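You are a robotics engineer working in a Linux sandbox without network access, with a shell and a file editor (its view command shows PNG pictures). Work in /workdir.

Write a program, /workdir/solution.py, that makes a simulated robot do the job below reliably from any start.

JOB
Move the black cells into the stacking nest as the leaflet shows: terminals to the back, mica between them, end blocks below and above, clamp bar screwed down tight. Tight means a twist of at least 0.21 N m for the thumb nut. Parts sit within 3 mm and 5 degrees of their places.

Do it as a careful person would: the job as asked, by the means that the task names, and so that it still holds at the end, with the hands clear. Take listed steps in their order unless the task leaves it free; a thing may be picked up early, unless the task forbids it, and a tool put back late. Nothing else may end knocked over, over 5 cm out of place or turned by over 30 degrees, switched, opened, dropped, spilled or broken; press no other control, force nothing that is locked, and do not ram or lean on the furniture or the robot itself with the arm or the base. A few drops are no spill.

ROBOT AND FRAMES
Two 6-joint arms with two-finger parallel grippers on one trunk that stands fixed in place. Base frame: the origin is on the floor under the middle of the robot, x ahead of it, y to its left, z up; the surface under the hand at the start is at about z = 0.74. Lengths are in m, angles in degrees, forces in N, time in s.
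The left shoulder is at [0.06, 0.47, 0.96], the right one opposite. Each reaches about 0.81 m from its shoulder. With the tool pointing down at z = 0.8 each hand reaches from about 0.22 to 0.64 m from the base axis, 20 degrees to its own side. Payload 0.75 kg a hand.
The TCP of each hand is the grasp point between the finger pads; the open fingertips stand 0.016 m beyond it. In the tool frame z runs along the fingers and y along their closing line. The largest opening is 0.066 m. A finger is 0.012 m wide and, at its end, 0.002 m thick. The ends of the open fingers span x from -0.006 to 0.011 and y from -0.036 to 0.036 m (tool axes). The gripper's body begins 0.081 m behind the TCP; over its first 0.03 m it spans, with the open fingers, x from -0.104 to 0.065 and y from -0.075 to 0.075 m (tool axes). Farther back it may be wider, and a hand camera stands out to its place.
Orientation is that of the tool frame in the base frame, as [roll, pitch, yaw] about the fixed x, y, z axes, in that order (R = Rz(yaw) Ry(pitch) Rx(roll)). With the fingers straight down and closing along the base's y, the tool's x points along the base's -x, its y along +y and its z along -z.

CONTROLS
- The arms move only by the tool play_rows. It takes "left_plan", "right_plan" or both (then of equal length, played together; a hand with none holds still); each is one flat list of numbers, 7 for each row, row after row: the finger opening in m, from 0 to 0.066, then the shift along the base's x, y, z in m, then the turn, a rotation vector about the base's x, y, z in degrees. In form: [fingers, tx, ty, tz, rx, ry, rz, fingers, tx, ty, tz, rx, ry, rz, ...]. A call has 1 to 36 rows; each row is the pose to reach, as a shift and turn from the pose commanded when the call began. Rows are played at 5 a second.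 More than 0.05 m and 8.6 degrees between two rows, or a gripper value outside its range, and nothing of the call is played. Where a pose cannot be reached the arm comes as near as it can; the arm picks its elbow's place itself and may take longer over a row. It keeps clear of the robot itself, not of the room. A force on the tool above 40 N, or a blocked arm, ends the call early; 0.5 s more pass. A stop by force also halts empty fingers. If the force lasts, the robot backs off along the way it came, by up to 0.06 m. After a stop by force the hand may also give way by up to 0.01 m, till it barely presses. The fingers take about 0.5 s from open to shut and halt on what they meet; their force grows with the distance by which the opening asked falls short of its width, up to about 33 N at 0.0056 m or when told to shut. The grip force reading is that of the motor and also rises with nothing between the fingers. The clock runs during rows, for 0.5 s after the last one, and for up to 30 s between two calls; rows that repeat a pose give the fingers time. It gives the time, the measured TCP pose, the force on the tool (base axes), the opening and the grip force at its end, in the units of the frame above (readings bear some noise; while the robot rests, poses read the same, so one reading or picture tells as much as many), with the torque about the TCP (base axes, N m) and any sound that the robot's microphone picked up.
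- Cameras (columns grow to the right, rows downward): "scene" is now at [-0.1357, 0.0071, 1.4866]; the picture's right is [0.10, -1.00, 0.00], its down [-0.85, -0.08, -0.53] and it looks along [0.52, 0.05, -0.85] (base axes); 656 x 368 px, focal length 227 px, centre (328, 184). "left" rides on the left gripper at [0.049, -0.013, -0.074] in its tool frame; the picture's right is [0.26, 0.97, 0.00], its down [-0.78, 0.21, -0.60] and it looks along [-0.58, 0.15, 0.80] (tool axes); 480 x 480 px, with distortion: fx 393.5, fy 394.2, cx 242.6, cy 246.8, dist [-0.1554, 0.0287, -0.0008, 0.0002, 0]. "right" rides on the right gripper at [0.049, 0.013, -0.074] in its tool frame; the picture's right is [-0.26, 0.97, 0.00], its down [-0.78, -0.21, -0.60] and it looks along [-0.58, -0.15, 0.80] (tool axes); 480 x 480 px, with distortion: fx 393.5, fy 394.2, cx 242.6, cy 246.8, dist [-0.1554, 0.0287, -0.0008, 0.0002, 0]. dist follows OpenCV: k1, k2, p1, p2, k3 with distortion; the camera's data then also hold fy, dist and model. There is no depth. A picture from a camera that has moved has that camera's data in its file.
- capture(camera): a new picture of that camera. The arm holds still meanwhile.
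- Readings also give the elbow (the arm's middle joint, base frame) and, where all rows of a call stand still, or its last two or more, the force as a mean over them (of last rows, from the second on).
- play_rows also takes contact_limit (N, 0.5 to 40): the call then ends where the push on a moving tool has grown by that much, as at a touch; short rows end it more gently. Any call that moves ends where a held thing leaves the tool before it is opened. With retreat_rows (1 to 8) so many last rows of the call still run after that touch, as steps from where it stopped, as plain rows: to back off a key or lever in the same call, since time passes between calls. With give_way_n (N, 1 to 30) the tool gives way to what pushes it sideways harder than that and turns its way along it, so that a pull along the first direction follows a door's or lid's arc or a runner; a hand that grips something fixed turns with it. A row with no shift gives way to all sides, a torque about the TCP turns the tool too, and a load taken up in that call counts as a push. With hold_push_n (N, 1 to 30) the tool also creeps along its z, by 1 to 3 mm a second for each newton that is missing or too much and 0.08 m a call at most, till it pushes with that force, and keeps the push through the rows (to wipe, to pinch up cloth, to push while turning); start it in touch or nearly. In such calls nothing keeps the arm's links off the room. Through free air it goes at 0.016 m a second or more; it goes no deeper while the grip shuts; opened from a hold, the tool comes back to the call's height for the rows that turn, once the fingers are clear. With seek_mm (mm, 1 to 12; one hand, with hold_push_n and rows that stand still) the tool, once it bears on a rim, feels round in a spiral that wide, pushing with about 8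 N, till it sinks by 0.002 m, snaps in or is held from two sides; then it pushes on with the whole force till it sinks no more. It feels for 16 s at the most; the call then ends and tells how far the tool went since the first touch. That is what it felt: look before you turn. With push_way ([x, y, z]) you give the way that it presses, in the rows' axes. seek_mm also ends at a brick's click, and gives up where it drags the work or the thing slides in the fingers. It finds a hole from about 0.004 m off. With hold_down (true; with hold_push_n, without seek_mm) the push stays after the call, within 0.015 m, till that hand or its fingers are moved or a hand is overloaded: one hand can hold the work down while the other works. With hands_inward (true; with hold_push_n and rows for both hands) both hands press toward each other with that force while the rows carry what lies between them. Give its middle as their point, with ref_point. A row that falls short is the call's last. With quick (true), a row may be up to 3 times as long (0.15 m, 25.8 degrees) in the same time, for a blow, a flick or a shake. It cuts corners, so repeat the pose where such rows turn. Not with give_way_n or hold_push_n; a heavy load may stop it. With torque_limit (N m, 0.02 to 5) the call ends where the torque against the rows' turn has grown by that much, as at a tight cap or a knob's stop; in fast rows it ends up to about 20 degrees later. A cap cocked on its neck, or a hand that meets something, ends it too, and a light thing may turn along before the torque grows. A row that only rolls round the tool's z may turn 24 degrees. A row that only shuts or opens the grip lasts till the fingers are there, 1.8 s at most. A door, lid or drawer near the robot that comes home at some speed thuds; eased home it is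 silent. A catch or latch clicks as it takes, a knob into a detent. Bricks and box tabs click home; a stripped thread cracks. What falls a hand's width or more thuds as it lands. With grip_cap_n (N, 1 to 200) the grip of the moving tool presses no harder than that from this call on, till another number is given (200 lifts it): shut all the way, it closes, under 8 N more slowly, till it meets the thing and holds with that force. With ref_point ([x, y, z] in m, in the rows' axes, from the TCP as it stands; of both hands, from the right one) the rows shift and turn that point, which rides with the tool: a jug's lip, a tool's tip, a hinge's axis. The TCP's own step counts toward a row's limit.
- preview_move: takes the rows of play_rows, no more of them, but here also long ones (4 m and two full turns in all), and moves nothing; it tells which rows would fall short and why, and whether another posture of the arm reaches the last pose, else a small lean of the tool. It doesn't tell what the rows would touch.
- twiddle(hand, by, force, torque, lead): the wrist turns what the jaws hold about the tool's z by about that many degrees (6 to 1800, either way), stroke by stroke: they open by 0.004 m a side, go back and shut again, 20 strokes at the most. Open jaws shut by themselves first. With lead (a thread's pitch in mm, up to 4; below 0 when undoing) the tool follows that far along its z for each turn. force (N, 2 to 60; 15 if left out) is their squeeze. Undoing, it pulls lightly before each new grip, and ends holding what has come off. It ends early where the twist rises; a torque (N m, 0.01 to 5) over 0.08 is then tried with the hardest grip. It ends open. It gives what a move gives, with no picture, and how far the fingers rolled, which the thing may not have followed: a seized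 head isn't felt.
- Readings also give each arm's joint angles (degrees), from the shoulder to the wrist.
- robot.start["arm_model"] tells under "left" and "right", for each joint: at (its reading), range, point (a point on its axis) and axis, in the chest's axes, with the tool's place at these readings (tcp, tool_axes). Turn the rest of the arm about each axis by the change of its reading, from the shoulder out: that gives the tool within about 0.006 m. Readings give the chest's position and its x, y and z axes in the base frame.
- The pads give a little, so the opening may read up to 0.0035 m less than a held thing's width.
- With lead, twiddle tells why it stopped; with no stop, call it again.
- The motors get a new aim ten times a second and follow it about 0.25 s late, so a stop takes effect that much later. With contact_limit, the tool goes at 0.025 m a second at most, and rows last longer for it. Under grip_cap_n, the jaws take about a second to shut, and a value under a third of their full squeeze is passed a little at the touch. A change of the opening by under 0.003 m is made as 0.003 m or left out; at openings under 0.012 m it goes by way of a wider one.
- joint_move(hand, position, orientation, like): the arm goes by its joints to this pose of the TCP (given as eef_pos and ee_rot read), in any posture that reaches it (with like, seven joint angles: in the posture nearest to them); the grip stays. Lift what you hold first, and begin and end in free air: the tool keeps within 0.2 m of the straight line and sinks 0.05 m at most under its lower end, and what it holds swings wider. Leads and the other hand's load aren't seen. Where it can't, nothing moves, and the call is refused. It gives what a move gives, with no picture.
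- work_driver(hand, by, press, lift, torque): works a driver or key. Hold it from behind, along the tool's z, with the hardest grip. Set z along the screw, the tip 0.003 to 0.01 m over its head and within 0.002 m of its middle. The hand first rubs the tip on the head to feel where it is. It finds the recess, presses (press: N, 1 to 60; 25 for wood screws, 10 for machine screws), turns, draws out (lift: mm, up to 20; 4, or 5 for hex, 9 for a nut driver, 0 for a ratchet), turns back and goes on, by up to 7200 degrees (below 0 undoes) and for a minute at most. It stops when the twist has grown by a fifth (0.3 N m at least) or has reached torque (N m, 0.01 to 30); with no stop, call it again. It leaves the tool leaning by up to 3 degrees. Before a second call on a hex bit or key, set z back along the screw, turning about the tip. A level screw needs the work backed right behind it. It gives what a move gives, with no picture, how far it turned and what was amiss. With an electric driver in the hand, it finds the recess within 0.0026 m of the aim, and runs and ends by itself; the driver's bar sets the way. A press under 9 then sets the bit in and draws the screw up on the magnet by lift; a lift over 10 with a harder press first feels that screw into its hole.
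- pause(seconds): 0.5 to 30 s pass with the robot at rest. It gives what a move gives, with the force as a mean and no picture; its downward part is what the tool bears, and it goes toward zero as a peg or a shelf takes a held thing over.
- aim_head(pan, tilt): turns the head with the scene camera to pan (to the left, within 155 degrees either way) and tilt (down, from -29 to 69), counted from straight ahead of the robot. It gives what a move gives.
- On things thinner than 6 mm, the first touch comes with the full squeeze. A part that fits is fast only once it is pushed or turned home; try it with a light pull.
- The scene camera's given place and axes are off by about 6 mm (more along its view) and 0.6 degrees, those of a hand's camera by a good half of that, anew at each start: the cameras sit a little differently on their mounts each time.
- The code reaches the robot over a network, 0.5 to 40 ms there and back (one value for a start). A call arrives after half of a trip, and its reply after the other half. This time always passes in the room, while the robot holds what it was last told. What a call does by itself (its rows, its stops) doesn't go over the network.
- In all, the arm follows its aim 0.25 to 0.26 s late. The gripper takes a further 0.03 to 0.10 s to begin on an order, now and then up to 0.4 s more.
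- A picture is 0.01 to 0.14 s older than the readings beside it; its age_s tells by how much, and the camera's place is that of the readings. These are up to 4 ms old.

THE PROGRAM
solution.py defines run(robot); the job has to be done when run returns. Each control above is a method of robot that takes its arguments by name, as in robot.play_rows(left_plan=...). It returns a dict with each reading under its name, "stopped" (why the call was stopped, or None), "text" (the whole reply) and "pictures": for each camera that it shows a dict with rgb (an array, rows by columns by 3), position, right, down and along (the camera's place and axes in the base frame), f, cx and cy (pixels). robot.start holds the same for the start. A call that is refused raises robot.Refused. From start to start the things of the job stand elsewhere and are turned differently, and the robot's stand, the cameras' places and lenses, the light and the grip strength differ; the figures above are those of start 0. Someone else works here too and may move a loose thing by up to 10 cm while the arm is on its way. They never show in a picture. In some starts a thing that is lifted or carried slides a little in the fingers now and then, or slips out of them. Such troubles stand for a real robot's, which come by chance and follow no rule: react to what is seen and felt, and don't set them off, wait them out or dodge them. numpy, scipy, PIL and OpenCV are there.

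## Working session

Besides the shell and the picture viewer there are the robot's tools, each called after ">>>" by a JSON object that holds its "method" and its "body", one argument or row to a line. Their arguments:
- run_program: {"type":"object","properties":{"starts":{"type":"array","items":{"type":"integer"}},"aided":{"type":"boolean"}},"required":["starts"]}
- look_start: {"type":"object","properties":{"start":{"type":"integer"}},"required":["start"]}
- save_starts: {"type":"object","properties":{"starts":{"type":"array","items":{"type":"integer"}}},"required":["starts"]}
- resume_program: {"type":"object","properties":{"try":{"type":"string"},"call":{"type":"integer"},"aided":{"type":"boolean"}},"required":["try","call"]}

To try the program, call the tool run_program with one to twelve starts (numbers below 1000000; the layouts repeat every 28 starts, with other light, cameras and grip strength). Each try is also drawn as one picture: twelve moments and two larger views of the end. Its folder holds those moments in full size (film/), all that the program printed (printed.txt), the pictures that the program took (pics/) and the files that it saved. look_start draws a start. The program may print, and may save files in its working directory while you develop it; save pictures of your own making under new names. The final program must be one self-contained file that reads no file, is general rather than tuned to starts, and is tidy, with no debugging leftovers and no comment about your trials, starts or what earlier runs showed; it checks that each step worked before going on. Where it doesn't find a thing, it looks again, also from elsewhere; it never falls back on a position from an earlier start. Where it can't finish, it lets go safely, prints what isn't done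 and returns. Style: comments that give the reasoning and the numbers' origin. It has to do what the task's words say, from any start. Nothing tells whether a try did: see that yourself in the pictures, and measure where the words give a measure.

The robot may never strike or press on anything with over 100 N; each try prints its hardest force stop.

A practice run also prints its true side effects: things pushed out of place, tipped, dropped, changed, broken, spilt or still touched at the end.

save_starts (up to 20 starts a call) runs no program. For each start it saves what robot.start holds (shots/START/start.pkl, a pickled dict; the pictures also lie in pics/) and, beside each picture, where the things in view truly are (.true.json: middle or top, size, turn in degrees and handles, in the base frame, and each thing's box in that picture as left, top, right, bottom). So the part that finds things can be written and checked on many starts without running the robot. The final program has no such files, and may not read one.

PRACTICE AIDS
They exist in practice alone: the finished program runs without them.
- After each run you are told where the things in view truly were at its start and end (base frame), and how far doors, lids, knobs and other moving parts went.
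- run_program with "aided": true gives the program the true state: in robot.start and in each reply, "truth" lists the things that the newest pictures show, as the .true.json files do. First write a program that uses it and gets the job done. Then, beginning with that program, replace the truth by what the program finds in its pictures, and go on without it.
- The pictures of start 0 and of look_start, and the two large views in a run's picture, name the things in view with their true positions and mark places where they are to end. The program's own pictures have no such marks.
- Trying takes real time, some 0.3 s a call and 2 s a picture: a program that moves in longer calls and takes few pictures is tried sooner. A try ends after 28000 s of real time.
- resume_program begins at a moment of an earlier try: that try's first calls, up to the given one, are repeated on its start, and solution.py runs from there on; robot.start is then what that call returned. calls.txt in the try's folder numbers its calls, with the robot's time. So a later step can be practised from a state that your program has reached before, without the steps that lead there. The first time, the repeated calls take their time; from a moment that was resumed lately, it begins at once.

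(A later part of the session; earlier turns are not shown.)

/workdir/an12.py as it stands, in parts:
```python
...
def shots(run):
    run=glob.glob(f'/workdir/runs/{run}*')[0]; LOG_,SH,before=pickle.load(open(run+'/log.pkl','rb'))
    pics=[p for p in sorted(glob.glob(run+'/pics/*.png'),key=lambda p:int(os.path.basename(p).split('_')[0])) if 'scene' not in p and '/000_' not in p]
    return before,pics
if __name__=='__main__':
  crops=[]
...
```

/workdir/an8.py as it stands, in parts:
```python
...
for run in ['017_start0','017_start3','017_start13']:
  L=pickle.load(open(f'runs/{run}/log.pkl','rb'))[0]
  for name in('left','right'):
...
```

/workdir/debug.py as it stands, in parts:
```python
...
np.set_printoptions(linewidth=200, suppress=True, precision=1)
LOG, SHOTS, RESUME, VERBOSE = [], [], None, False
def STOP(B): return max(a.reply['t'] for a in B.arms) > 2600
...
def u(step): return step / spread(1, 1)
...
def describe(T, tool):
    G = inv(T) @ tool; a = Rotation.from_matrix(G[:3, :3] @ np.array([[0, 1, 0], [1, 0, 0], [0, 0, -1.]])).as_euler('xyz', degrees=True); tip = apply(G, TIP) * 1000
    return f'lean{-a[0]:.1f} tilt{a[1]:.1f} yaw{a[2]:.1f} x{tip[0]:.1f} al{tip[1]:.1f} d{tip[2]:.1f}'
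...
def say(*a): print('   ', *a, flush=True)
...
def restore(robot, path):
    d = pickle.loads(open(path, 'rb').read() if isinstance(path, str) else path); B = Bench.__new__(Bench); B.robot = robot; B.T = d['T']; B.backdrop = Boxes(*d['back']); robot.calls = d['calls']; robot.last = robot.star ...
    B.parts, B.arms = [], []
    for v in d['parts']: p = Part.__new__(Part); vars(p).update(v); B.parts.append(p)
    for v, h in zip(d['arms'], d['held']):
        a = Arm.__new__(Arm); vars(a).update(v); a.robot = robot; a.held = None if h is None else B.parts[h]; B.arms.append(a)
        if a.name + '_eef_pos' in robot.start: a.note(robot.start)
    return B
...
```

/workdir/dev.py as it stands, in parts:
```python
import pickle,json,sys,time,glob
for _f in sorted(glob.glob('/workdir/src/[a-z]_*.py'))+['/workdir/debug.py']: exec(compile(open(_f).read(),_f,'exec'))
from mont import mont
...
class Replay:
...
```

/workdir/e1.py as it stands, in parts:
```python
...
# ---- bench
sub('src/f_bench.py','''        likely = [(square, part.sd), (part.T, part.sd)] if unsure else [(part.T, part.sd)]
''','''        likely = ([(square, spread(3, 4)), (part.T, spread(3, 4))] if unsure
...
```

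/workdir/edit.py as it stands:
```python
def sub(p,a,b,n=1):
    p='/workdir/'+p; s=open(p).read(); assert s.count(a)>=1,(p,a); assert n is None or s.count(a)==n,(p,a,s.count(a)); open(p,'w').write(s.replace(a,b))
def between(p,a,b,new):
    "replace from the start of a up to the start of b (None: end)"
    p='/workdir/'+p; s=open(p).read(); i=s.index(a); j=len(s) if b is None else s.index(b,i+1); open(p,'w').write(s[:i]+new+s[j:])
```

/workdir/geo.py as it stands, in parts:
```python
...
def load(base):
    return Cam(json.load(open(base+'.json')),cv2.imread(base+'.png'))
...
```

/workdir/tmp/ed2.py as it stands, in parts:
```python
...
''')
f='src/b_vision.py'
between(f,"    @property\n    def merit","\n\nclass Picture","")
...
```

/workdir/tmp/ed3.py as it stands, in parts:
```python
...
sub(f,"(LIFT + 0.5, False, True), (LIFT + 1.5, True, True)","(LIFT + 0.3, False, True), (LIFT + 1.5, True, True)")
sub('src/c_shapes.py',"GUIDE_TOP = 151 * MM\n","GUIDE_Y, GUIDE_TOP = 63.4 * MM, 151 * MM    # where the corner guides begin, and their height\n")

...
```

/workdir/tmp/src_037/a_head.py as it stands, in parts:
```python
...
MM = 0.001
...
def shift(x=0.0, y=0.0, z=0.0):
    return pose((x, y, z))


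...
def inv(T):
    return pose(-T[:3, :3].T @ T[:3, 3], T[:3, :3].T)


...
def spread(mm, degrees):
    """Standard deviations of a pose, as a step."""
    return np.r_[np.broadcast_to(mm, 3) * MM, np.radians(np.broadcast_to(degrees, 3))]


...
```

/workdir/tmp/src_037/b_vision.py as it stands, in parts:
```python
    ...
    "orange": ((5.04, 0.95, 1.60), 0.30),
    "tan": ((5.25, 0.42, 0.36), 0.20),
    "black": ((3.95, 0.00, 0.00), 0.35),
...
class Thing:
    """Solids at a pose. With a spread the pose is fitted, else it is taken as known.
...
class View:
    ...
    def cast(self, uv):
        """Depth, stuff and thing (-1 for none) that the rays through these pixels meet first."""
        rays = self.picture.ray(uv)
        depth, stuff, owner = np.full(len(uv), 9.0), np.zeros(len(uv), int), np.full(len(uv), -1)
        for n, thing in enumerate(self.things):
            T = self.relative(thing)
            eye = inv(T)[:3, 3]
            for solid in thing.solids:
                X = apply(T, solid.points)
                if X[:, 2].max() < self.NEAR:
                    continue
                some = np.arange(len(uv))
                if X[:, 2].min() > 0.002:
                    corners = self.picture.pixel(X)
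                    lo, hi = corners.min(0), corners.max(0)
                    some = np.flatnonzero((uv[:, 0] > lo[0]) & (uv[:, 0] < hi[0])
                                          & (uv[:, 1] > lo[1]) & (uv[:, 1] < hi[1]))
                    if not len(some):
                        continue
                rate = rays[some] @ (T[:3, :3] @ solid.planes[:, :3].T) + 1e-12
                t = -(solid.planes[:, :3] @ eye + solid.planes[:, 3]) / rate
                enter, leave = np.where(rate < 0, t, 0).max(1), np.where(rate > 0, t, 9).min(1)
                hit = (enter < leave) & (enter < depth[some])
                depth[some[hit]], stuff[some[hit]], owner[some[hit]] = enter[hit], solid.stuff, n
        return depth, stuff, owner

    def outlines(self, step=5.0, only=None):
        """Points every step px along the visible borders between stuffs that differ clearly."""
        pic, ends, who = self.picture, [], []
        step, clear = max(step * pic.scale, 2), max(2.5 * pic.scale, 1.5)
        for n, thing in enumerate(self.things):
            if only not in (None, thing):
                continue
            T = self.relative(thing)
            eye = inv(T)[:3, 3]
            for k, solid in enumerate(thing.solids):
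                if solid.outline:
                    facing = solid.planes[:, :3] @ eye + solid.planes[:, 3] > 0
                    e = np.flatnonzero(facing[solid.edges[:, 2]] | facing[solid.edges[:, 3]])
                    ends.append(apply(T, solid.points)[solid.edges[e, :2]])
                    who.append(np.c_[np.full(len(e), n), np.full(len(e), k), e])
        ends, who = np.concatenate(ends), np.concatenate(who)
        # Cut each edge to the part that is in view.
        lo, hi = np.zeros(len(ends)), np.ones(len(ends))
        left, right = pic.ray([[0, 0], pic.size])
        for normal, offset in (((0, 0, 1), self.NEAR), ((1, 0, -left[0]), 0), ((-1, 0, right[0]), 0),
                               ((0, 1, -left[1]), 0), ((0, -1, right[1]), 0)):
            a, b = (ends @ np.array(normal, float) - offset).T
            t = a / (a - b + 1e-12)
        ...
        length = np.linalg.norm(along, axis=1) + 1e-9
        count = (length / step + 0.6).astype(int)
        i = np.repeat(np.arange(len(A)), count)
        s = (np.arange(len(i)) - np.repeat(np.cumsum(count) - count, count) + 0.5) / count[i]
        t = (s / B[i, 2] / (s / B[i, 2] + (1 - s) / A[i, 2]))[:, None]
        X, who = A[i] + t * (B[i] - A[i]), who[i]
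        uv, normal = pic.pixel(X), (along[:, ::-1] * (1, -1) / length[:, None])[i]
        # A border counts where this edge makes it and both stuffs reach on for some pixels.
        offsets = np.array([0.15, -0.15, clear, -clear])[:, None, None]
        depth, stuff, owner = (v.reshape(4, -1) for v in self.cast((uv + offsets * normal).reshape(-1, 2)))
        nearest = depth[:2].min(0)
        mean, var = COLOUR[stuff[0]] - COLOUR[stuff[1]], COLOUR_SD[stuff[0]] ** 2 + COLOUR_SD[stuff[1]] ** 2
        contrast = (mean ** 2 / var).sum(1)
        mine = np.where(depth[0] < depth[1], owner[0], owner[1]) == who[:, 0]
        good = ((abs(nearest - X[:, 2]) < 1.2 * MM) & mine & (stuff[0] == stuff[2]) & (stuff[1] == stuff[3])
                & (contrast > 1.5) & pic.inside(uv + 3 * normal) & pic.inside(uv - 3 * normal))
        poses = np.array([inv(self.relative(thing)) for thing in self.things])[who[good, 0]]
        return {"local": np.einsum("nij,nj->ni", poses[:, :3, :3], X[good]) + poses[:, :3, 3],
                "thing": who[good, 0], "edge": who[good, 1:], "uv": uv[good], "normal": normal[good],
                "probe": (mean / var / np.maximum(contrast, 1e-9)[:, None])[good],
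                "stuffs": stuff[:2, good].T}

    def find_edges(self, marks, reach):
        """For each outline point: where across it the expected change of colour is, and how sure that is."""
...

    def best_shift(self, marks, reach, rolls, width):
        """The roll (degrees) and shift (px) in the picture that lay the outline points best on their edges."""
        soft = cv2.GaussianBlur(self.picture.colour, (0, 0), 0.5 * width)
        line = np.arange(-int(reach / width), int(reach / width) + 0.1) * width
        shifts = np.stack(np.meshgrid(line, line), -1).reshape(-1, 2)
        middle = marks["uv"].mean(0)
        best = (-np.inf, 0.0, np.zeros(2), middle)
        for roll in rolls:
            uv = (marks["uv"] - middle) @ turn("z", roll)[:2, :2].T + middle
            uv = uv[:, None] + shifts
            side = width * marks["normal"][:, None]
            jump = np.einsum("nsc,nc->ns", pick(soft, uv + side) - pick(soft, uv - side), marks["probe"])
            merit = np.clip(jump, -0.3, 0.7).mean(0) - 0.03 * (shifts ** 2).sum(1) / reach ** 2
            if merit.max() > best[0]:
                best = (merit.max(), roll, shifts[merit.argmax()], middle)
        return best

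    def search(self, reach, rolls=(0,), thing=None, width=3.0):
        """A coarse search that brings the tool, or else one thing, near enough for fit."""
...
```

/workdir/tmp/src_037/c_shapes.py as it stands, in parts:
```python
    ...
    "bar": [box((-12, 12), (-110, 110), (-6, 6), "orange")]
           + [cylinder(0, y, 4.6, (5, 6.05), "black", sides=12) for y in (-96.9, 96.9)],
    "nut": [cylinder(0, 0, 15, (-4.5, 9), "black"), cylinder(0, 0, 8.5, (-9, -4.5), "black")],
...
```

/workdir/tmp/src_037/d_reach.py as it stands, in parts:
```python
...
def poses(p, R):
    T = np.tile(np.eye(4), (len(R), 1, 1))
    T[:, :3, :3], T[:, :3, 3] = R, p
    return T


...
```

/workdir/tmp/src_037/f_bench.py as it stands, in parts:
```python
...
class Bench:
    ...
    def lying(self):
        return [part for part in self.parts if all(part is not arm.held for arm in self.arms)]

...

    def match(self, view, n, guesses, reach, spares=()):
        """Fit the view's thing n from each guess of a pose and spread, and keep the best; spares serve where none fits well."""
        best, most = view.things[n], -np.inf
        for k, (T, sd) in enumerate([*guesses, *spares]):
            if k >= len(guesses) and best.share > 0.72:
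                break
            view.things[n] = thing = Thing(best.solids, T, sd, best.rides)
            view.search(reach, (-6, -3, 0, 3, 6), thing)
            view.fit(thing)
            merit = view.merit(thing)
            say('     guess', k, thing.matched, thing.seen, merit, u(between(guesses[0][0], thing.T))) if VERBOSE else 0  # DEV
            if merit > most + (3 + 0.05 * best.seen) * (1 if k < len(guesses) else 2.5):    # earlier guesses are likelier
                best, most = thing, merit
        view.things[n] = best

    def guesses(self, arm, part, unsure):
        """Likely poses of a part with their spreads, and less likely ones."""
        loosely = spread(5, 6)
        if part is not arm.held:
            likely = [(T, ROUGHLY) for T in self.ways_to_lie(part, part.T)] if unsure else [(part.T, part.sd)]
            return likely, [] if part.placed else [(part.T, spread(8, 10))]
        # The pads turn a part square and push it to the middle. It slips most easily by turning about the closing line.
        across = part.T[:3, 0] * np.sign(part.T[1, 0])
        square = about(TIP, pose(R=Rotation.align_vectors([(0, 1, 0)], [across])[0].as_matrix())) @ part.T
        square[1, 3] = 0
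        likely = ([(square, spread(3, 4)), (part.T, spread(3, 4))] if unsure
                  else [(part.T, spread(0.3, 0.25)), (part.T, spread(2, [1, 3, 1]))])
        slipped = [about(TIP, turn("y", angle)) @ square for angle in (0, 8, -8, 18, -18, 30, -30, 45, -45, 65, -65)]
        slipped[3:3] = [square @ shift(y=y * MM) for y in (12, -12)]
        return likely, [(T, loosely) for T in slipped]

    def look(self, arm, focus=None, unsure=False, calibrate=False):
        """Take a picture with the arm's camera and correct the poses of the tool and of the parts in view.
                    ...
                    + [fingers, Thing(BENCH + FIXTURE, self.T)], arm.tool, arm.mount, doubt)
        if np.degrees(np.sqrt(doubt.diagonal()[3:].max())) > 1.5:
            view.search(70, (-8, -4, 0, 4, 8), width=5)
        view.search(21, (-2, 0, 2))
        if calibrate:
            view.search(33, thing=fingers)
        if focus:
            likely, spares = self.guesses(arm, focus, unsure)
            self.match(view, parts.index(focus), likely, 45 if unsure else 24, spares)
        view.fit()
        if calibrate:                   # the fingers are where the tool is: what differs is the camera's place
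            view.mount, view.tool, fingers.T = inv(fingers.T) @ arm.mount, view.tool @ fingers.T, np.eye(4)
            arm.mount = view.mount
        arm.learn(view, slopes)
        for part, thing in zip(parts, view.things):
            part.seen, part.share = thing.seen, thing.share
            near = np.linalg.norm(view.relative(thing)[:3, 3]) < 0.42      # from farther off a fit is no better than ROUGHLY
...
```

View /workdir/tmp/m.png

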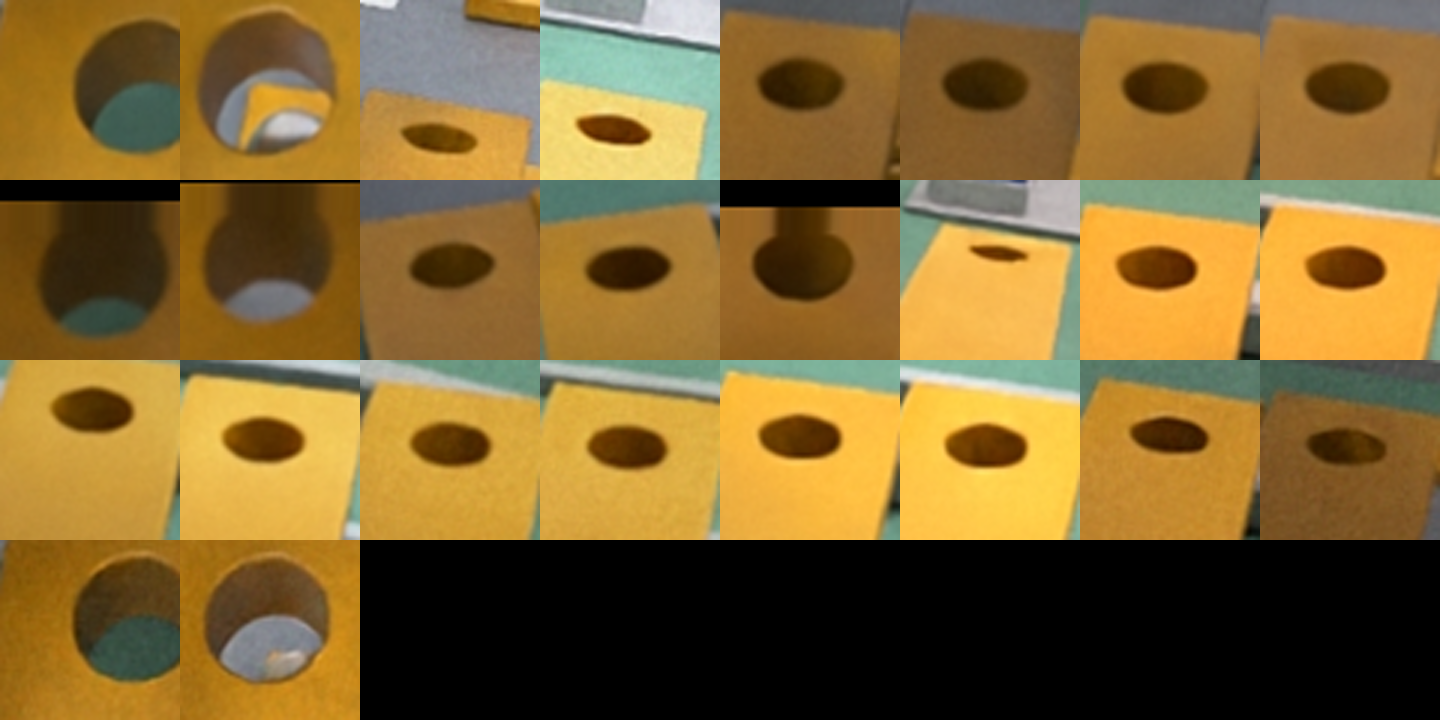

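```bash
cd /workdir && python3 - <<'E'
from edit import *
sub('src/b_vision.py','''    "tan": ((5.25''','''    "bore": ((4.20, 0.95, 1.60), 0.20),
    "tan": ((5.25''')
sub('src/c_shapes.py','''(5, 6.05), "black", sides=12)''','''(5, 6.05), "bore", sides=12)''')
sub('src/b_vision.py','np.array([0.15, -0.15, clear, -clear])','np.array([0.005, -0.005, clear, -clear])')
sub('src/b_vision.py','''        return {"local": np.einsum("nij,nj->ni", poses[:, :3, :3], X[good]) + poses[:, :3, 3],
                "thing": who[good, 0], "edge": who[good, 1:], "uv": uv[good], "normal": normal[good],
                "probe": (mean / var / np.maximum(contrast, 1e-9)[:, None])[good],
                "stuffs": stuff[:2, good].T}
''','''        run = np.einsum("nij,nj->ni", poses[:, :3, :3], (B - A)[i[good]])
        return {"local": np.einsum("nij,nj->ni", poses[:, :3, :3], X[good]) + poses[:, :3, 3],
                "thing": who[good], "uv": uv[good], "normal": normal[good],
                "crosswise": abs(run[:, 1]) < 0.9 * np.linalg.norm(run, axis=1),
                "probe": (mean / var / np.maximum(contrast, 1e-9)[:, None])[good]}
''')
sub('src/b_vision.py','for k, solid in enumerate(thing.solids):','for solid in thing.solids:')
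sub('src/b_vision.py','who.append(np.c_[np.full(len(e), n), np.full(len(e), k), e])','who.append(np.full(len(e), n))')
sub('src/b_vision.py','owner[0], owner[1]) == who[:, 0]','owner[0], owner[1]) == who')
sub('src/b_vision.py','for thing in self.things])[who[good, 0]]','for thing in self.things])[who[good]]')
sub('src/b_vision.py','''    def best_shift(self''','''    def ends_fit(self, n, T):
        """With thing n at this pose: the points of its crosswise outlines that are near an edge, less the others."""
        thing = self.things[n]
        self.things[n] = Thing(thing.solids, T, rides=thing.rides)
        marks = self.outlines(only=self.things[n])
        self.things[n] = thing
        if not marks["crosswise"].any():
            return 0
        sure = self.find_edges(marks, max(round(4 * self.picture.scale), 2))[1]
        return np.where(sure > 0.3, 1, -1)[marks["crosswise"]].sum()

    def best_shift(self''')
between('src/f_bench.py','    def match(self','    def guesses(self','''    def match(self, view, n, guesses, reach, spares=(), slides=False):
        """Fit the view's thing n from each guess of a pose and spread, and keep the best; spares serve where none fits well.

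        slides: it is long, so that its sides also fit where it has shifted along them."""
        best, most = view.things[n], -np.inf

        def attempt(T, sd, reach, handicap):
            nonlocal best, most
            view.things[n] = thing = Thing(best.solids, T, sd, best.rides)
            view.search(reach, (-6, -3, 0, 3, 6), thing)
            view.fit(thing)
            merit = view.merit(thing)
            say('     guess', thing.matched, thing.seen, merit, u(between(guesses[0][0], thing.T))) if VERBOSE else 0  # DEV
            if merit > most + (3 + 0.05 * best.seen) * handicap:    # earlier guesses are likelier
                best, most = thing, merit
            view.things[n] = best

        for T, sd in guesses:
            attempt(T, sd, reach, 1)
        for T, sd in spares:
            if best.share <= 0.72:
                attempt(T, sd, reach, 2.5)
        if slides and view.ends_fit(n, best.T) < 4:
            fit, y = max(((view.ends_fit(n, best.T @ shift(y=y * MM)), y) for y in sorted(range(-100, 101, 2), key=abs)),
                         key=lambda pair: pair[0])
            SLID.append((view.ends_fit(n, best.T), fit, y))  # DEV
            if fit >= 4:
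                attempt(best.T @ shift(y=y * MM), spread(2, 1), 3, 1)

''')
sub('src/f_bench.py','''45 if unsure else 24, spares)''','''45 if unsure else 24, spares,
                       slides=focus.kind != "nut" and not focus.placed)''')
sub('debug.py','LOG, SHOTS, RESUME, VERBOSE = [], [], None, False','LOG, SHOTS, SLID, RESUME, VERBOSE = [], [], [], None, False')
E
grep -n '"edge"\|"stuffs"' src/*.py debug.py; cat edit.py
cat > an13.py <<'E'
from an12 import *
import io,contextlib
import dev
def replay(run, kinds, lo=0, hi=9999, everything=False):
    run=os.path.basename(glob.glob(f'runs/{run}*')[0]); before,pics=shots(run); SH=pickle.load(open(f'runs/{run}/log.pkl','rb'))[1]
    for k,b in enumerate(before):
        d=pickle.loads(b[1])
        if b[3] is None or d['parts'][b[3]]['kind'] not in kinds or not lo<=b[0]<=hi: continue
        B=restore(Replay(pics[k]),b[1]); arm=B.arms[b[2]]; part=B.parts[b[3]]
        idx=(B.lying()+[arm.held]).index(part); T0=part.T; SLID.clear(); t=time.time()
        with contextlib.redirect_stdout(io.StringIO()): v=B.look(arm,part,b[4],b[5])
        old=SH[b[0]]['things'][idx]; new=v.things[idx]
        dd=u(between(np.eye(4),inv(old[0])@new.T)); dt=u(between(SH[b[0]]['tool'],v.tool))
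        if everything or SLID or (abs(dd)>(1,1,1.5,1,1,1)).any() or abs(dt).max()>0.7:
            print(run[4:],b[0],part.kind,'held' if arm.held is part else 'lies',f'old {old[5]}/{old[4]} new {new.matched}/{new.seen}','d',dd,'tool',abs(dt).max().round(1),[tuple(map(int,s)) for s in SLID],describe(np.eye(4),inv(new.T)) if arm.held is part else '',f'{time.time()-t:.1f}s',flush=True)
if __name__=='__main__':
    for r in sys.argv[2:]:
        r=r.split(':'); replay(r[0],sys.argv[1].split(','),*map(int,r[1:]))
E
python3 an13.py bar 037_start65:0:175:1 037_start58:134:165:1
```

```text
def sub(p,a,b,n=1):
    p='/workdir/'+p; s=open(p).read(); assert s.count(a)>=1,(p,a); assert n is None or s.count(a)==n,(p,a,s.count(a)); open(p,'w').write(s.replace(a,b))
def between(p,a,b,new):
    "replace from the start of a up to the start of b (None: end)"
    p='/workdir/'+p; s=open(p).read(); i=s.index(a); j=len(s) if b is None else s.index(b,i+1); open(p,'w').write(s[:i]+new+s[j:])
start65 133 bar lies old 85/105 new 105/105 d [-0.1 -7.6  0.3 -0.2  0.  -0. ] tool 0.1 []  1.4s
start65 134 bar lies old 95/113 new 137/137 d [ 0.  -7.2  0.2 -0.5 -1.4 -0.1] tool 0.3 []  0.9s
start65 135 bar held old 145/158 new 210/212 d [-0.  -4.4 -0.   1.4  0.7  0.4] tool 0.0 [] lean-4.0 tilt-0.9 yaw0.1 x0.2 al6.0 d-1.4 1.1s
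start65 136 bar held old 85/99 new 184/185 d [ 0.2 -3.6 -0.7  0.8 -0.6  0.3] tool 0.4 [] lean-4.6 tilt0.4 yaw0.2 x-0.2 al5.2 d-0.7 1.3s
start65 137 bar held old 65/78 new 149/152 d [ 0.3 -3.  -0.8  0.5 -0.4  0.3] tool 0.0 [] lean-4.9 tilt0.2 yaw0.2 x-0.2 al4.7 d-0.5 1.4s
start65 138 bar held old 98/112 new 192/196 d [ 0.3 -3.6 -0.8  0.7 -0.7  0.3] tool 0.1 [] lean-4.7 tilt0.4 yaw0.3 x-0.2 al5.2 d-0.6 1.5s
start65 139 bar held old 97/111 new 184/185 d [ 0.3 -3.5 -0.9  0.6 -0.5  0.2] tool 0.1 [] lean-4.8 tilt0.3 yaw0.3 x-0.2 al5.1 d-0.5 1.1s
start65 140 bar held old 96/109 new 182/182 d [ 0.3 -3.9 -0.8  0.8 -0.7  0.3] tool 0.1 [] lean-5.5 tilt0.2 yaw0.1 x-0.1 al5.7 d-0.9 1.2s
start65 141 bar held old 77/90 new 168/168 d [ 0.3 -4.  -0.8  0.8 -0.6  0.3] tool 0.1 [] lean-5.6 tilt0.1 yaw0.1 x-0.2 al5.8 d-0.8 1.6s
start65 142 bar held old 140/160 new 150/151 d [ 0.  -6.9 -0.2 -0.8  0.9 -0.1] tool 0.1 [] lean-7.1 tilt0.1 yaw0.0 x-0.2 al5.8 d-0.5 2.4s
start65 143 bar held old 198/218 new 194/210 d [-0. -0.  0. -0.  0. -0.] tool 0.1 [(-4, 17, -6)] lean-6.3 tilt1.0 yaw0.0 x-0.2 al-1.1 d-0.9 3.3s
start65 144 bar held old 196/218 new 206/208 d [-0.1 -8.1  0.4 -0.1 -0.1 -0. ] tool 0.1 [(-7, 17, -6)] lean-6.3 tilt1.1 yaw-0.0 x-0.1 al7.0 d-1.4 3.3s
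start65 145 bar held old 174/193 new 179/179 d [-0.  -8.1  0.1 -0.3  0.2 -0. ] tool 0.1 [(-7, 17, -6)] lean-6.6 tilt0.8 yaw0.0 x-0.1 al7.0 d-1.0 3.7s
start65 146 bar held old 197/217 new 200/206 d [-0.2 -5.5  0.9 -0.7 -1.  -0.1] tool 0.1 [] lean-7.0 tilt2.0 yaw0.1 x-0.0 al4.5 d-1.8 1.8s
start65 147 bar held old 198/217 new 179/179 d [-0.1 -7.7  0.4 -0.1  0.  -0. ] tool 0.0 [(-7, 17, -6)] lean-6.5 tilt1.0 yaw0.0 x-0.0 al6.6 d-1.6 2.3s
start65 148 bar lies old 190/208 new 207/207 d [-0.1 -8.5  0.3 -0.   0.3  0. ] tool 0.2 []  0.7s
start65 149 bar lies old 94/106 new 138/138 d [-0.4  0.3 -0.6  0.4  0.3  0.1] tool 0.6 []  0.8s
start65 150 bar lies old 100/112 new 108/108 d [ 0.1  0.4 -0.  -0.1  0.1  0.1] tool 0.1 []  0.4s
start65 151 bar held old 104/116 new 184/186 d [-0.5  0.5 -1.7  0.8  0.3 -0.2] tool 0.0 [] lean-1.0 tilt0.1 yaw180.0 x0.2 al-1.5 d0.5 0.7s
start65 152 bar held old 64/86 new 117/119 d [-0.5 -0.3 -1.3  0.8 -0.  -0.4] tool 0.5 [] lean-1.1 tilt-0.3 yaw-179.9 x0.2 al-0.7 d0.1 1.3s
start65 153 bar held old 113/134 new 107/109 d [ 0.1  8.2  0.7 -0.5 -2.9 -0. ] tool 0.1 [] lean-0.8 tilt-0.3 yaw-179.9 x0.2 al-0.9 d-0.3 1.8s
start65 154 bar held old 181/203 new 185/191 d [ 0.   6.   0.  -0.1 -0.1  0. ] tool 0.0 [(-8, 9, 4)] lean-1.1 tilt2.5 yaw180.0 x0.3 al1.4 d0.5 2.6s
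start65 155 bar held old 184/203 new 183/197 d [ 0.  0.  0.  0. -0. -0.] tool 0.0 [(-6, 9, 12)] lean-1.3 tilt2.6 yaw179.9 x0.3 al7.3 d0.5 2.6s
start65 156 bar held old 187/205 new 191/194 d [ 0.   7.4  0.1  0.3 -0.2 -0. ] tool 0.1 [(-6, 9, 6)] lean-1.8 tilt2.4 yaw-180.0 x0.3 al-0.1 d0.4 2.8s
start65 157 bar held old 186/205 new 184/199 d [ 0.  0.  0.  0. -0. -0.] tool 0.0 [(-5, 7, 10)] lean-1.6 tilt2.6 yaw180.0 x0.3 al7.3 d0.5 3.1s
start65 158 bar held old 186/205 new 190/195 d [ 0.   7.   0.   0.3 -0.1 -0. ] tool 0.0 [(-5, 7, 6)] lean-2.1 tilt2.5 yaw-179.9 x0.3 al0.3 d0.4 2.3s
start65 159 bar held old 185/204 new 183/198 d [ 0.  0.  0.  0. -0. -0.] tool 0.0 [(-5, 8, 10)] lean-1.9 tilt2.6 yaw180.0 x0.3 al7.3 d0.4 2.1s
start65 160 bar held old 185/203 new 191/195 d [ 0.   7.1  0.1  0.3 -0.1 -0. ] tool 0.0 [(-7, 9, 6)] lean-2.3 tilt2.5 yaw-179.9 x0.3 al0.2 d0.3 1.8s
start65 161 bar held old 188/206 new 184/199 d [ 0.  0.  0.  0. -0. -0.] tool 0.0 [(-7, 7, 8)] lean-2.1 tilt2.6 yaw-180.0 x0.3 al7.3 d0.4 1.7s
start65 162 bar held old 185/204 new 197/202 d [ 0.1  5.5  0.3  0.7 -0.7 -0.1] tool 1.4 [] lean-2.8 tilt1.9 yaw-179.9 x0.2 al1.8 d0.0 0.2s
start65 163 bar lies old 186/198 new 191/191 d [ 0.   0.2 -0.  -0.  -0.1  0. ] tool 0.0 []  0.2s
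start65 164 bar lies old 94/106 new 169/177 d [  1.2  -2.9  -1.3   0.3 -14.6   0. ] tool 0.8 [(-1, 16, -8)]  1.3s
start65 165 bar lies old 114/126 new 172/172 d [ 0.  -1.3  0.2  0.5 -0.3  0.1] tool 0.4 []  0.3s
start65 166 bar lies old 100/112 new 179/179 d [ 0.  -0.7  0.   0.2 -0.2  0.1] tool 0.3 []  0.3s
start65 167 bar held old 111/123 new 192/193 d [ 0.  -0.3 -0.   0.   0.   0. ] tool 0.0 [] lean0.0 tilt-0.0 yaw-0.3 x-0.2 al0.4 d-2.6 0.4s
start65 168 bar held old 105/117 new 187/188 d [ 0.1 -0.  -0.1 -0.1 -0.  -0.1] tool 0.3 [] lean-0.1 tilt0.0 yaw-0.2 x-0.2 al0.1 d-2.4 0.7s
start65 169 bar held old 111/123 new 193/193 d [ 0.1 -0.  -0.1 -0.1 -0.  -0.1] tool 0.1 [] lean-0.1 tilt0.0 yaw-0.2 x-0.2 al0.1 d-2.5 0.7s
start65 170 bar held old 94/106 new 152/152 d [ 0.1 -0.  -0.  -0.1 -0.  -0.1] tool 0.0 [] lean-0.1 tilt-0.0 yaw-0.2 x-0.2 al0.1 d-2.5 0.7s
start65 171 bar held old 110/122 new 188/192 d [ 0.  -0.  -0.1 -0.1 -0.  -0. ] tool 0.1 [] lean-0.1 tilt0.0 yaw-0.3 x-0.2 al0.1 d-2.5 0.7s
start65 172 bar lies old 100/102 new 182/183 d [ 0.2  0.  -0.8 -0.4 -0.1 -0.1] tool 0.1 []  0.6s
start58 134 bar lies old 185/197 new 191/191 d [ 0.   1.5  0.  -0.   0.  -0. ] tool 0.1 []  0.3s
start58 135 bar lies old 210/222 new 212/216 d [ 0.   0.1 -0.  -0.  -0.  -0. ] tool 0.0 []  0.3s
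start58 136 bar held old 198/210 new 200/200 d [ 0.1  1.7  0.1  0.  -0.6  0. ] tool 0.0 [(0, 1, -2)] lean-18.3 tilt-0.7 yaw-180.0 x-0.0 al-2.8 d-0.9 1.0s
start58 139 bar lies old 67/88 new 148/149 d [  0.1 -28.1  -0.3  -0.9  -1.4  -0.1] tool 0.4 [(-13, 12, -26)]  1.0s
start58 140 bar lies old 136/158 new 156/159 d [ -0.1 -28.3   0.4  -0.6   0.1  -0.1] tool 0.1 [(-14, 13, -26)]  1.0s
start58 141 bar held old 150/172 new 171/171 d [ -0.1 -26.6   0.6  -0.5   0.4  -0.1] tool 0.0 [(-14, 13, -24)] lean20.4 tilt-0.3 yaw0.1 x0.1 al27.4 d-3.3 1.2s
start58 142 bar held old 134/145 new 134/140 d [-0. -0.  0. -0. -0. -0.] tool 0.0 [(-4, 4, -22)] lean24.2 tilt0.0 yaw0.0 x-0.1 al0.5 d-2.3 1.2s
start58 143 bar held old 126/139 new 129/130 d [ -0.1 -30.3   0.8  -0.8   0.   -0.1] tool 0.0 [(-4, 4, -30)] lean23.0 tilt-0.0 yaw-0.0 x-0.0 al30.9 d-2.3 1.0s
start58 144 bar held old 126/138 new 132/133 d [ -0.1 -28.8   0.7  -0.7   0.1  -0.1] tool 0.0 [(-4, 4, -28)] lean22.9 tilt-0.1 yaw-0.0 x-0.0 al29.4 d-2.4 1.0s
start58 145 bar held old 126/138 new 126/133 d [-0. -0.  0.  0. -0.  0.] tool 0.0 [(-4, 4, -26)] lean23.5 tilt0.0 yaw-0.1 x-0.1 al0.6 d-2.1 1.3s
start58 146 bar held old 128/140 new 128/135 d [ 0. -0. -0.  0.  0. -0.] tool 0.0 [(-4, 4, -24)] lean23.3 tilt0.0 yaw-0.1 x-0.1 al0.6 d-2.2 2.1s
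start58 147 bar held old 128/142 new 133/134 d [ -0.1 -25.3   0.7  -0.7   0.1  -0.1] tool 0.0 [(-4, 4, -24)] lean19.0 tilt-0.1 yaw0.0 x-0.0 al26.0 d-2.8 2.5s
start58 148 bar held old 135/148 new 135/142 d [-0. -0.  0. -0. -0. -0.] tool 0.0 [(-4, 4, -24)] lean19.6 tilt0.0 yaw-0.1 x-0.1 al0.7 d-2.3 3.2s
start58 149 bar held old 137/149 new 138/145 d [-0. -0.  0.  0. -0. -0.] tool 0.0 [(-4, 4, -24)] lean15.3 tilt0.0 yaw-0.1 x-0.1 al0.9 d-2.4 3.4s
start58 150 bar held old 144/156 new 144/150 d [ 0.  0. -0. -0.  0.  0.] tool 0.1 [(-4, 4, -24)] lean15.2 tilt0.0 yaw-0.1 x-0.1 al0.9 d-2.4 3.0s
start58 151 bar held old 143/155 new 148/148 d [ -0.1 -27.7   0.6  -0.7   0.2  -0.1] tool 0.0 [(-4, 4, -26)] lean9.9 tilt-0.1 yaw-0.1 x-0.0 al28.8 d-2.7 2.4s
start58 152 bar held old 132/145 new 141/141 d [ -0.1 -28.    0.6  -0.7   0.2  -0.1] tool 0.1 [(-4, 4, -26)] lean9.7 tilt-0.2 yaw-0.1 x-0.0 al29.1 d-2.6 2.5s
start58 153 bar held old 162/174 new 168/168 d [ -0.1 -28.1   0.5  -0.5   0.2  -0.1] tool 0.2 [(-4, 4, -26)] lean5.9 tilt-0.2 yaw0.0 x-0.0 al29.3 d-2.6 2.2s
start58 154 bar held old 145/168 new 167/168 d [ -0.  -28.5   0.4  -0.4   0.2  -0. ] tool 0.1 [(-15, 14, -26)] lean6.1 tilt-0.2 yaw-0.0 x-0.1 al29.8 d-2.7 2.1s
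start58 155 bar lies old 137/160 new 166/166 d [ -0.1 -30.5   0.6  -0.5   0.3  -0.1] tool 0.2 [(-15, 14, -28)]  1.4s
start58 156 bar lies old 151/175 new 190/194 d [  0.  -32.3   0.1  -0.2  -0.2   0. ] tool 0.0 [(-16, 16, -30)]  1.3s
start58 157 bar lies old 161/186 new 161/180 d [ 0.  0.  0. -0.  0. -0.] tool 0.0 [(-17, 0, -28)]  1.5s
start58 158 bar held old 190/201 new 190/192 d [-0. -0.  0. -0. -0. -0.] tool 0.0 [(0, 0, 0)] lean-18.1 tilt0.0 yaw0.2 x-0.0 al0.3 d-3.1 1.2s
start58 159 bar held old 205/216 new 204/206 d [-0.  0.  0. -0. -0.  0.] tool 0.1 [(0, 0, 0)] lean-18.1 tilt-0.0 yaw0.2 x-0.0 al0.3 d-2.9 3.0s
start58 160 bar held old 205/216 new 204/206 d [ 0.  0. -0.  0.  0. -0.] tool 0.0 [(0, 0, 0)] lean-18.0 tilt-0.0 yaw0.2 x-0.1 al0.3 d-2.9 3.1s
start58 161 bar held old 194/205 new 193/195 d [ 0. -0.  0.  0. -0.  0.] tool 0.0 [(0, 0, 0)] lean-18.0 tilt-0.0 yaw0.2 x-0.0 al0.3 d-2.8 3.1s
start58 162 bar held old 193/205 new 192/195 d [ 0.  0. -0.  0.  0. -0.] tool 0.0 [(-1, 0, -2)] lean-17.9 tilt-0.0 yaw0.2 x-0.1 al0.3 d-2.8 4.2s
start58 163 bar held old 205/217 new 204/207 d [-0.  0.  0. -0. -0. -0.] tool 0.0 [(-1, 0, -2)] lean-17.9 tilt-0.0 yaw0.2 x-0.1 al0.3 d-2.9 3.4s
start58 164 bar held old 204/204 new 204/204 d [-0. -0.  0.  0. -0.  0.] tool 0.1 [(0, 0, 0)] lean-22.1 tilt-0.0 yaw0.2 x-0.0 al0.5 d-2.9 3.7s
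start58 165 bar held old 202/203 new 202/203 d [-0.  0.  0.  0.  0.  0.] tool 0.0 [(0, 0, 0)] lean-22.1 tilt-0.0 yaw0.2 x-0.0 al0.5 d-2.9 2.1s
```

```bash
cd /workdir && cat src/g_plan.py
```

```text
# ---------------------------------------------------------------------------
# Planning: which arm takes which part how, and whether it has to lay it down on
# the way, for the other arm or for a better grip. Each choice has a cost; one
# more lift costs LIFT, and what can't be done costs infinitely much.
# ---------------------------------------------------------------------------
LIFT = 1.2
HOVER = 30 * MM                         # the hand comes straight down from this far above
TURNS = {"cell": [0], "mica": [0, 180], "block": [0, 180], "bar": [0, 180], "nut": range(0, 360, 15)}
LEANS = range(-57, 58, 3)
FALL = 56 * MM                          # the most that a slab is left to slide down between the guides
# A slab's greatest tilt about its long axis, at the guides' rim and low down. A thick slab gets
# wider as it tilts: a block then catches on the rim, and a cell wedges from 9 degrees on.
MOST_TILT = {"cell": (4, 6), "block": (4, 10), "mica": (14, 14)}
DEPTH = {"cell": -4 * MM, "block": -4 * MM, "mica": -4 * MM, "bar": -2 * MM, "nut": 0.0}   # of the finger ends


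def jaws_for(kind):
    """The opening that passes a part's sides; a cell's terminals stand out by 4 mm."""
    return min(0.066, SIZE[kind][0] + 16 * MM)


def make_grips(kind, yaws, leans, alongs, tilts=(0,), skews=(0,), rises=(0,)):
    """Poses of the tool in a part's frame, and their costs.

    A lean about the closing line keeps the pads flat on the part's sides; tilt and skew don't."""
    yaw, lean, along, tilt, skew, rise = np.array(list(itertools.product(yaws, leans, alongs, tilts, skews, rises)), float).T
    down = np.array([[0, 1, 0], [1, 0, 0], [0, 0, -1.0]])
    R = turns("z", skew) @ turns("y", tilt) @ turns("z", yaw) @ turns("x", -lean) @ down
    depth = DEPTH[kind] + rise * MM - SIZE[kind][0] / 2 * np.tan(np.radians(abs(tilt)))
    weight = 0.1 if kind == "mica" else 0.6             # a heavy part held off its middle may swing down
    cost = weight * (along / 50) ** 2 + 0.3 * (lean / 45) ** 2 + 0.3 * abs(tilt) + 0.15 * abs(skew) * (kind != "nut")
    across = 2 * MM * (abs(along) > 15) * (kind == "cell")     # over a terminal a cell's middle is that much farther back
    return poses(np.c_[across, along * MM, depth] - R @ TIP, R), cost


def squared(grips):
    """The grips that come out of these when the pads have turned the part square to them."""
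    R = grips[:, :3, :3]
    axis = np.cross(R[:, :, 1], np.c_[np.sign(R[:, 0, 1]), np.zeros((len(R), 2))])
    R = Rotation.from_rotvec(axis / np.sinc(np.arcsin(np.linalg.norm(axis, axis=1)) / np.pi)[:, None]).as_matrix() @ R
    return poses(grips[:, :3, 3] + (grips[:, :3, :3] - R) @ TIP, R)


def grips_for(kind, awkward=False):
    if kind == "nut":
        if awkward:
            return make_grips(kind, (0, 180), LEANS, [0], (-8, -4, 0, 4, 8), range(0, 180, 4), (0, 3.5))
        return make_grips(kind, (0, 180), LEANS, [0], [0], range(0, 180, 6))
    if awkward:
        return make_grips(kind, (0, 180), range(-60, 61, 5), range(-60, 61, 15), range(-20, 21, 5), np.linspace(-27, 27, 9))
    return make_grips(kind, (0, 180), LEANS, range(-60, 61, 6))


def tip_corners(opening):
    return np.array([(x * MM, s * opening / 2, TIP[2], 1) for s in (-1, 1) for x in (-1, 4, 9)]).T


def strain(bench, arm, T, obstacles, opening):
    """The cost of tool poses: it rises as the elbow gets straight or the room gets tight."""
    q = arm.angles(T)
    cost = np.full(len(q), np.inf)
    some = np.flatnonzero(((q > LOWEST + SPARE) & (q < HIGHEST - SPARE)).all(1))
    for chunk in np.array_split(some, len(some) // 1000 + 1):
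        if len(chunk):
            room = bench.room(arm, q[chunk], obstacles, opening, far=10 * MM)
            short = np.maximum([(10 * MM - room) / (7 * MM), (32 - q[chunk, 2]) / 15, (q[chunk, 1] - 73) / 8], 0)
            cost[chunk] = np.where(room > 2.5 * MM, (short ** 2).sum(0), np.inf)
    return cost


def reach_for(bench, arm, part, T, grips):
    """The costs of holding a part that lies at T by these grips, and the tool's poses.

    Where the finger ends would meet what is under them, the tool stays that much higher."""
    tools, cost = T @ grips, np.full(len(grips), np.inf)
    some = np.flatnonzero(arm.angles(tools)[:, 2] > LOWEST[2])
    if not len(some):
        return cost, tools
    obstacles, opening = bench.obstacles(part), jaws_for(part.kind)
    ends = (tools[some] @ np.c_[tip_corners(opening + 3 * MM), tip_corners(part.size[0])])[:, :3].transpose(0, 2, 1)
    lift = np.maximum((obstacles.widened(3 * MM).top(ends) - ends[..., 2]).max(1), 0)
    tools[some, 2, 3] += lift
    # How far the higher finger reaches down the part's side.
    heights = (inv(T) @ tools[some] @ tip_corners(part.size[0]))[:, 2].reshape(-1, 2, 3)
    bite = part.size[2] / 2 - (0.75 * heights.min(2) + 0.25 * heights.max(2)).max(1)
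    some, bite = some[bite > 1.5 * MM], bite[bite > 1.5 * MM]
    enough = min(8 * MM, part.size[2] + 2 * MM)
    cost[some] = 3 * np.maximum(1 - bite / enough, 0) ** 2 + np.maximum(
        *(strain(bench, arm, raised(tools[some], h), obstacles, opening) for h in (0, HOVER)))
    return cost, tools


class Plan:
    """The ways by which a part gets to its seat, the pose in which it is to end."""

    def __init__(self, bench, kind, seat):
        self.bench, self.kind, self.seat = bench, kind, seat
        self.grips, self.effort = grips_for(kind)
        self.direct, self.spot_costs = {}, {}
        for arm in bench.arms:
            # A grip comes out some millimetres and degrees off, so its neighbours' costs count too.
            cost = self.to_seat(arm, self.grips)[0]
            worst = maximum_filter(cost.reshape(2, len(LEANS), -1), (1, 3, 3)).ravel()
            self.direct[arm] = 0.5 * cost + 0.5 * np.minimum(worst, cost + 2 * LIFT)

    def to_seat(self, arm, grips):
        """For each grip: the cost of lowering the part to its seat, its angles on the way, and the height where it is let go.

        Where the arm doesn't reach all the way down, a slab goes between the guides at a slant, which leans the hand
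        toward its shoulder: tilted, or sloping along its length. It slides down the last bit."""
        best, angles, falls = np.full(len(grips), np.inf), np.zeros((len(grips), 5)), np.zeros(len(grips))
        slopes, shares = ((0, 8, 16), (0, 0.5, 1)) if len(grips) > 1 else (range(-8, 17, 4), (0, 0.25, 0.5, 0.75, 1))
        slants = [(-share * MOST_TILT[self.kind][0], -arm.side * high, -share * MOST_TILT[self.kind][1], -arm.side * low)
                  for share in shares for low, high in itertools.combinations_with_replacement(slopes, 2) if self.kind in STACK]
        for group in ([(0, 0, 0, 0)], slants):
            ways = np.array([(*slant, yaw) for slant in group for yaw in TURNS[self.kind]], float).reshape(-1, 5)
            n, way = np.divmod(np.arange(len(grips) * len(ways)), max(len(ways), 1))
            cost, fall = self.lowering(arm, grips[n], ways[way], best[n])
            for k in np.argsort(cost)[:np.isfinite(cost).sum()][::-1]:
                best[n[k]], angles[n[k]], falls[n[k]] = cost[k], ways[way[k]], fall[k]
        return best, angles, falls

    def over_seat(self, angles, height):
        """The part's poses at a height over its seat, for rows of tilt and slope at the rim, the same low down, and yaw."""
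        angles = np.atleast_2d(angles)
        share = np.clip(1 + (self.seat[2, 3] + height - BENCH_Z - GUIDE_TOP) / (55 * MM), 0, 1)
        tilt, slope = (share * angles[:, :2] + (1 - share) * angles[:, 2:4]).T
        # The lower end of a sloping slab comes in first; it keeps farther from its guides, as it is out of the camera's sight.
        return self.seat @ poses(np.outer(share * slope, (0, 0.15 * MM, 0)) + (0, 0, height),
                                 turns("x", slope) @ turns("y", tilt) @ turns("z", angles[:, 4]))

    def lowering(self, arm, grips, angles, bound):
        """The cost, where it is under the bound, and the part's last height, for rows of a grip and the part's angles."""
        size, slab = SIZE[self.kind], self.kind in STACK
        obstacles, opening = self.bench.obstacles(*self.bench.loose()), size[0] + 10 * MM
        # Where the camera looks flatter than 30 degrees, the part hides the nest from it.
        sight = (self.over_seat(angles, 1.0) @ grips @ arm.mount)[:, 2, 2]
        awkward = (np.clip((np.degrees(np.arccos(-sight)) - 60) / 14, 0, 1.4) ** 2
                   + abs(angles[:, :4]) @ (0.03, 0.02, 0.03 + 8 * size[2], 0.04) + 0.3 * angles[:, :4].any(1))
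        best, worst, falls = np.full(len(grips), np.inf), np.zeros(len(grips)), np.zeros(len(grips))
        some, most = np.flatnonzero(awkward < bound), FALL * slab
        entry = self.bench.T[2, 3] + (GUIDE_TOP if slab else STUD_TOP) + size[2] / 2 + 10 * MM - self.seat[2, 3]
        for height in np.r_[np.arange(entry, most + 5 * MM, -12 * MM), np.arange(most, -MM, -4 * MM)] + MM:
            if not len(some):
                break
            T = self.over_seat(angles[some], height)
            ends = inv(self.seat) @ T @ grips[some] @ tip_corners(size[0])
            lift, squeeze = np.zeros((2, len(some)))
            if slab:                    # corners and finger ends stay above the layer beneath, the fingers between the guides
                lowest = np.minimum(height - abs(T[:, 2, :3]) @ size / 2, ends[:, 2].min(1))
                lift, room = np.maximum(MM - size[2] / 2 - lowest, 0), GUIDE_Y - abs(ends[:, 1]).max(1)
                squeeze = np.where(room > 4 * MM, np.maximum((12 * MM - room) / (6 * MM), 0) ** 2, np.inf)
            T[:, 2, 3] += lift
            # A hand that rubs on a guide is worse than some more millimetres of sliding.
            worst[some] = np.maximum(worst[some], 2.5 * strain(self.bench, arm, T @ grips[some], obstacles, opening) + squeeze)
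            fall = (height + lift - MM) / (25 * MM)
            cost = worst[some] + awkward[some] + fall + fall ** 2
            better = (cost < np.minimum(best, bound)[some]) & (height < most + 2 * MM)
            best[some[better]], falls[some[better]] = cost[better], (height + lift)[better]
            some = some[(worst[some] + awkward[some] < np.minimum(best, bound)[some]) & (lift < MM / 10)]
        return best, falls

    def spots(self, part):
        """Free places to lay the part down, and the costs from there on."""
        if part not in self.spot_costs:
            places = [(-110, y, 0) for y in (-50, 0, 40)] + [(-185, y, 0) for y in range(-120, 301, 30)]
            if self.kind != "nut":
                places += [(x, y, 16) for x, y in POCKETS] + [(x, y, 10) for x in range(-140, 61, 40) for y in (-195, -210, -385)]
            places = [(self.bench.T @ shift(*np.array(place) * MM), None) for place in places]
            if self.kind in STACK:      # the clamp bar lies where both hands reach; it makes a stand, though a narrow one
                places += [(upright(bar.T) @ shift(0, y * MM, bar.size[2] / 2), bar) for y in (-80, -40, 0, 36)
                           for bar in self.bench.loose("bar") if bar.T[2, 2] > 0.999 and bar.T[2, 3] < BENCH_Z + 10 * MM]
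            self.spot_costs[part] = []
            for T, stand in places:
                T = raised(T, part.size[2] / 2)
                if gaps(T, part.boxes, self.bench.obstacles(part, stand, fixed=False))[0] < (22 if self.kind == "nut" else 7) * MM:
                    continue
                for yaw in (0, 180) if self.kind == "cell" else (0,):
                    costs = [np.inf]
                    for arm, direct in self.direct.items():
                        some = np.flatnonzero(np.isfinite(direct))
                        some = some[np.argsort(direct[some] + self.effort[some])[:300]]
                        if len(some):
                            there = reach_for(self.bench, arm, part, T @ turn("z", yaw), self.grips[some])[0]
                            costs.append((there + direct[some] + self.effort[some]).min())
                    if np.isfinite(min(costs)):
                        cost = LIFT + min(costs) + (stand is not None)
                        self.spot_costs[part] += [(cost, T @ turn("z", yaw + t)) for t in TURNS[self.kind]]
            self.spot_costs[part].sort(key=lambda spot: spot[0])
        return self.spot_costs[part]

    def to_spot(self, arm, part, grips):
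        """For each grip: the cost of the way through the best place to lay the part down, and the tool's pose there."""
        best, tools = np.full(len(grips), np.inf), np.tile(np.eye(4), (len(grips), 1, 1))
        for onward, T in self.spots(part):
            some = np.flatnonzero(best > onward + 0.3)
            if len(some):
                cost, there = reach_for(self.bench, arm, part, T, grips[some])
                better = cost + onward < best[some]
                best[some[better]], tools[some[better]] = cost[better] + onward, there[better]
        return best, tools

    def choose(self, parts, arms, near=None):
        """The cheapest way to begin: (cost, part, arm, grip).

        Detours and awkward grips are only looked at where nothing cheaper is left. near: the tool's pose, if it is there already."""
        best = (np.inf, None, None, None)
        for least, awkward, detour in ((0, False, False), (LIFT + 0.3, False, True), (LIFT + 1.5, True, True)):
            for part, arm in itertools.product(parts, arms):
                if best[0] < least:
                    return best
                grips, effort = grips_for(self.kind, True) if awkward else (self.grips, self.effort)
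                cost, tools = reach_for(self.bench, arm, part, part.T, grips)
                cost += effort
                if near is not None:
                    cost += 2 * np.linalg.norm(tools[:, :3, :3] - near[:3, :3], axis=(1, 2))
                if detour:
                    cost[np.argsort(cost)[200:]] = np.inf
                    some = np.flatnonzero(np.isfinite(cost))
                    if len(some):
                        held = grips[some] if self.kind == "nut" else squared(grips[some])
                        cost[some] += np.minimum(self.to_spot(arm, part, held)[0], self.to_seat(arm, held)[0])
                else:
                    cost += self.direct[arm]
                if cost.min() < best[0]:
                    best = (cost.min(), part, arm, grips[cost.argmin()])
        return best
```

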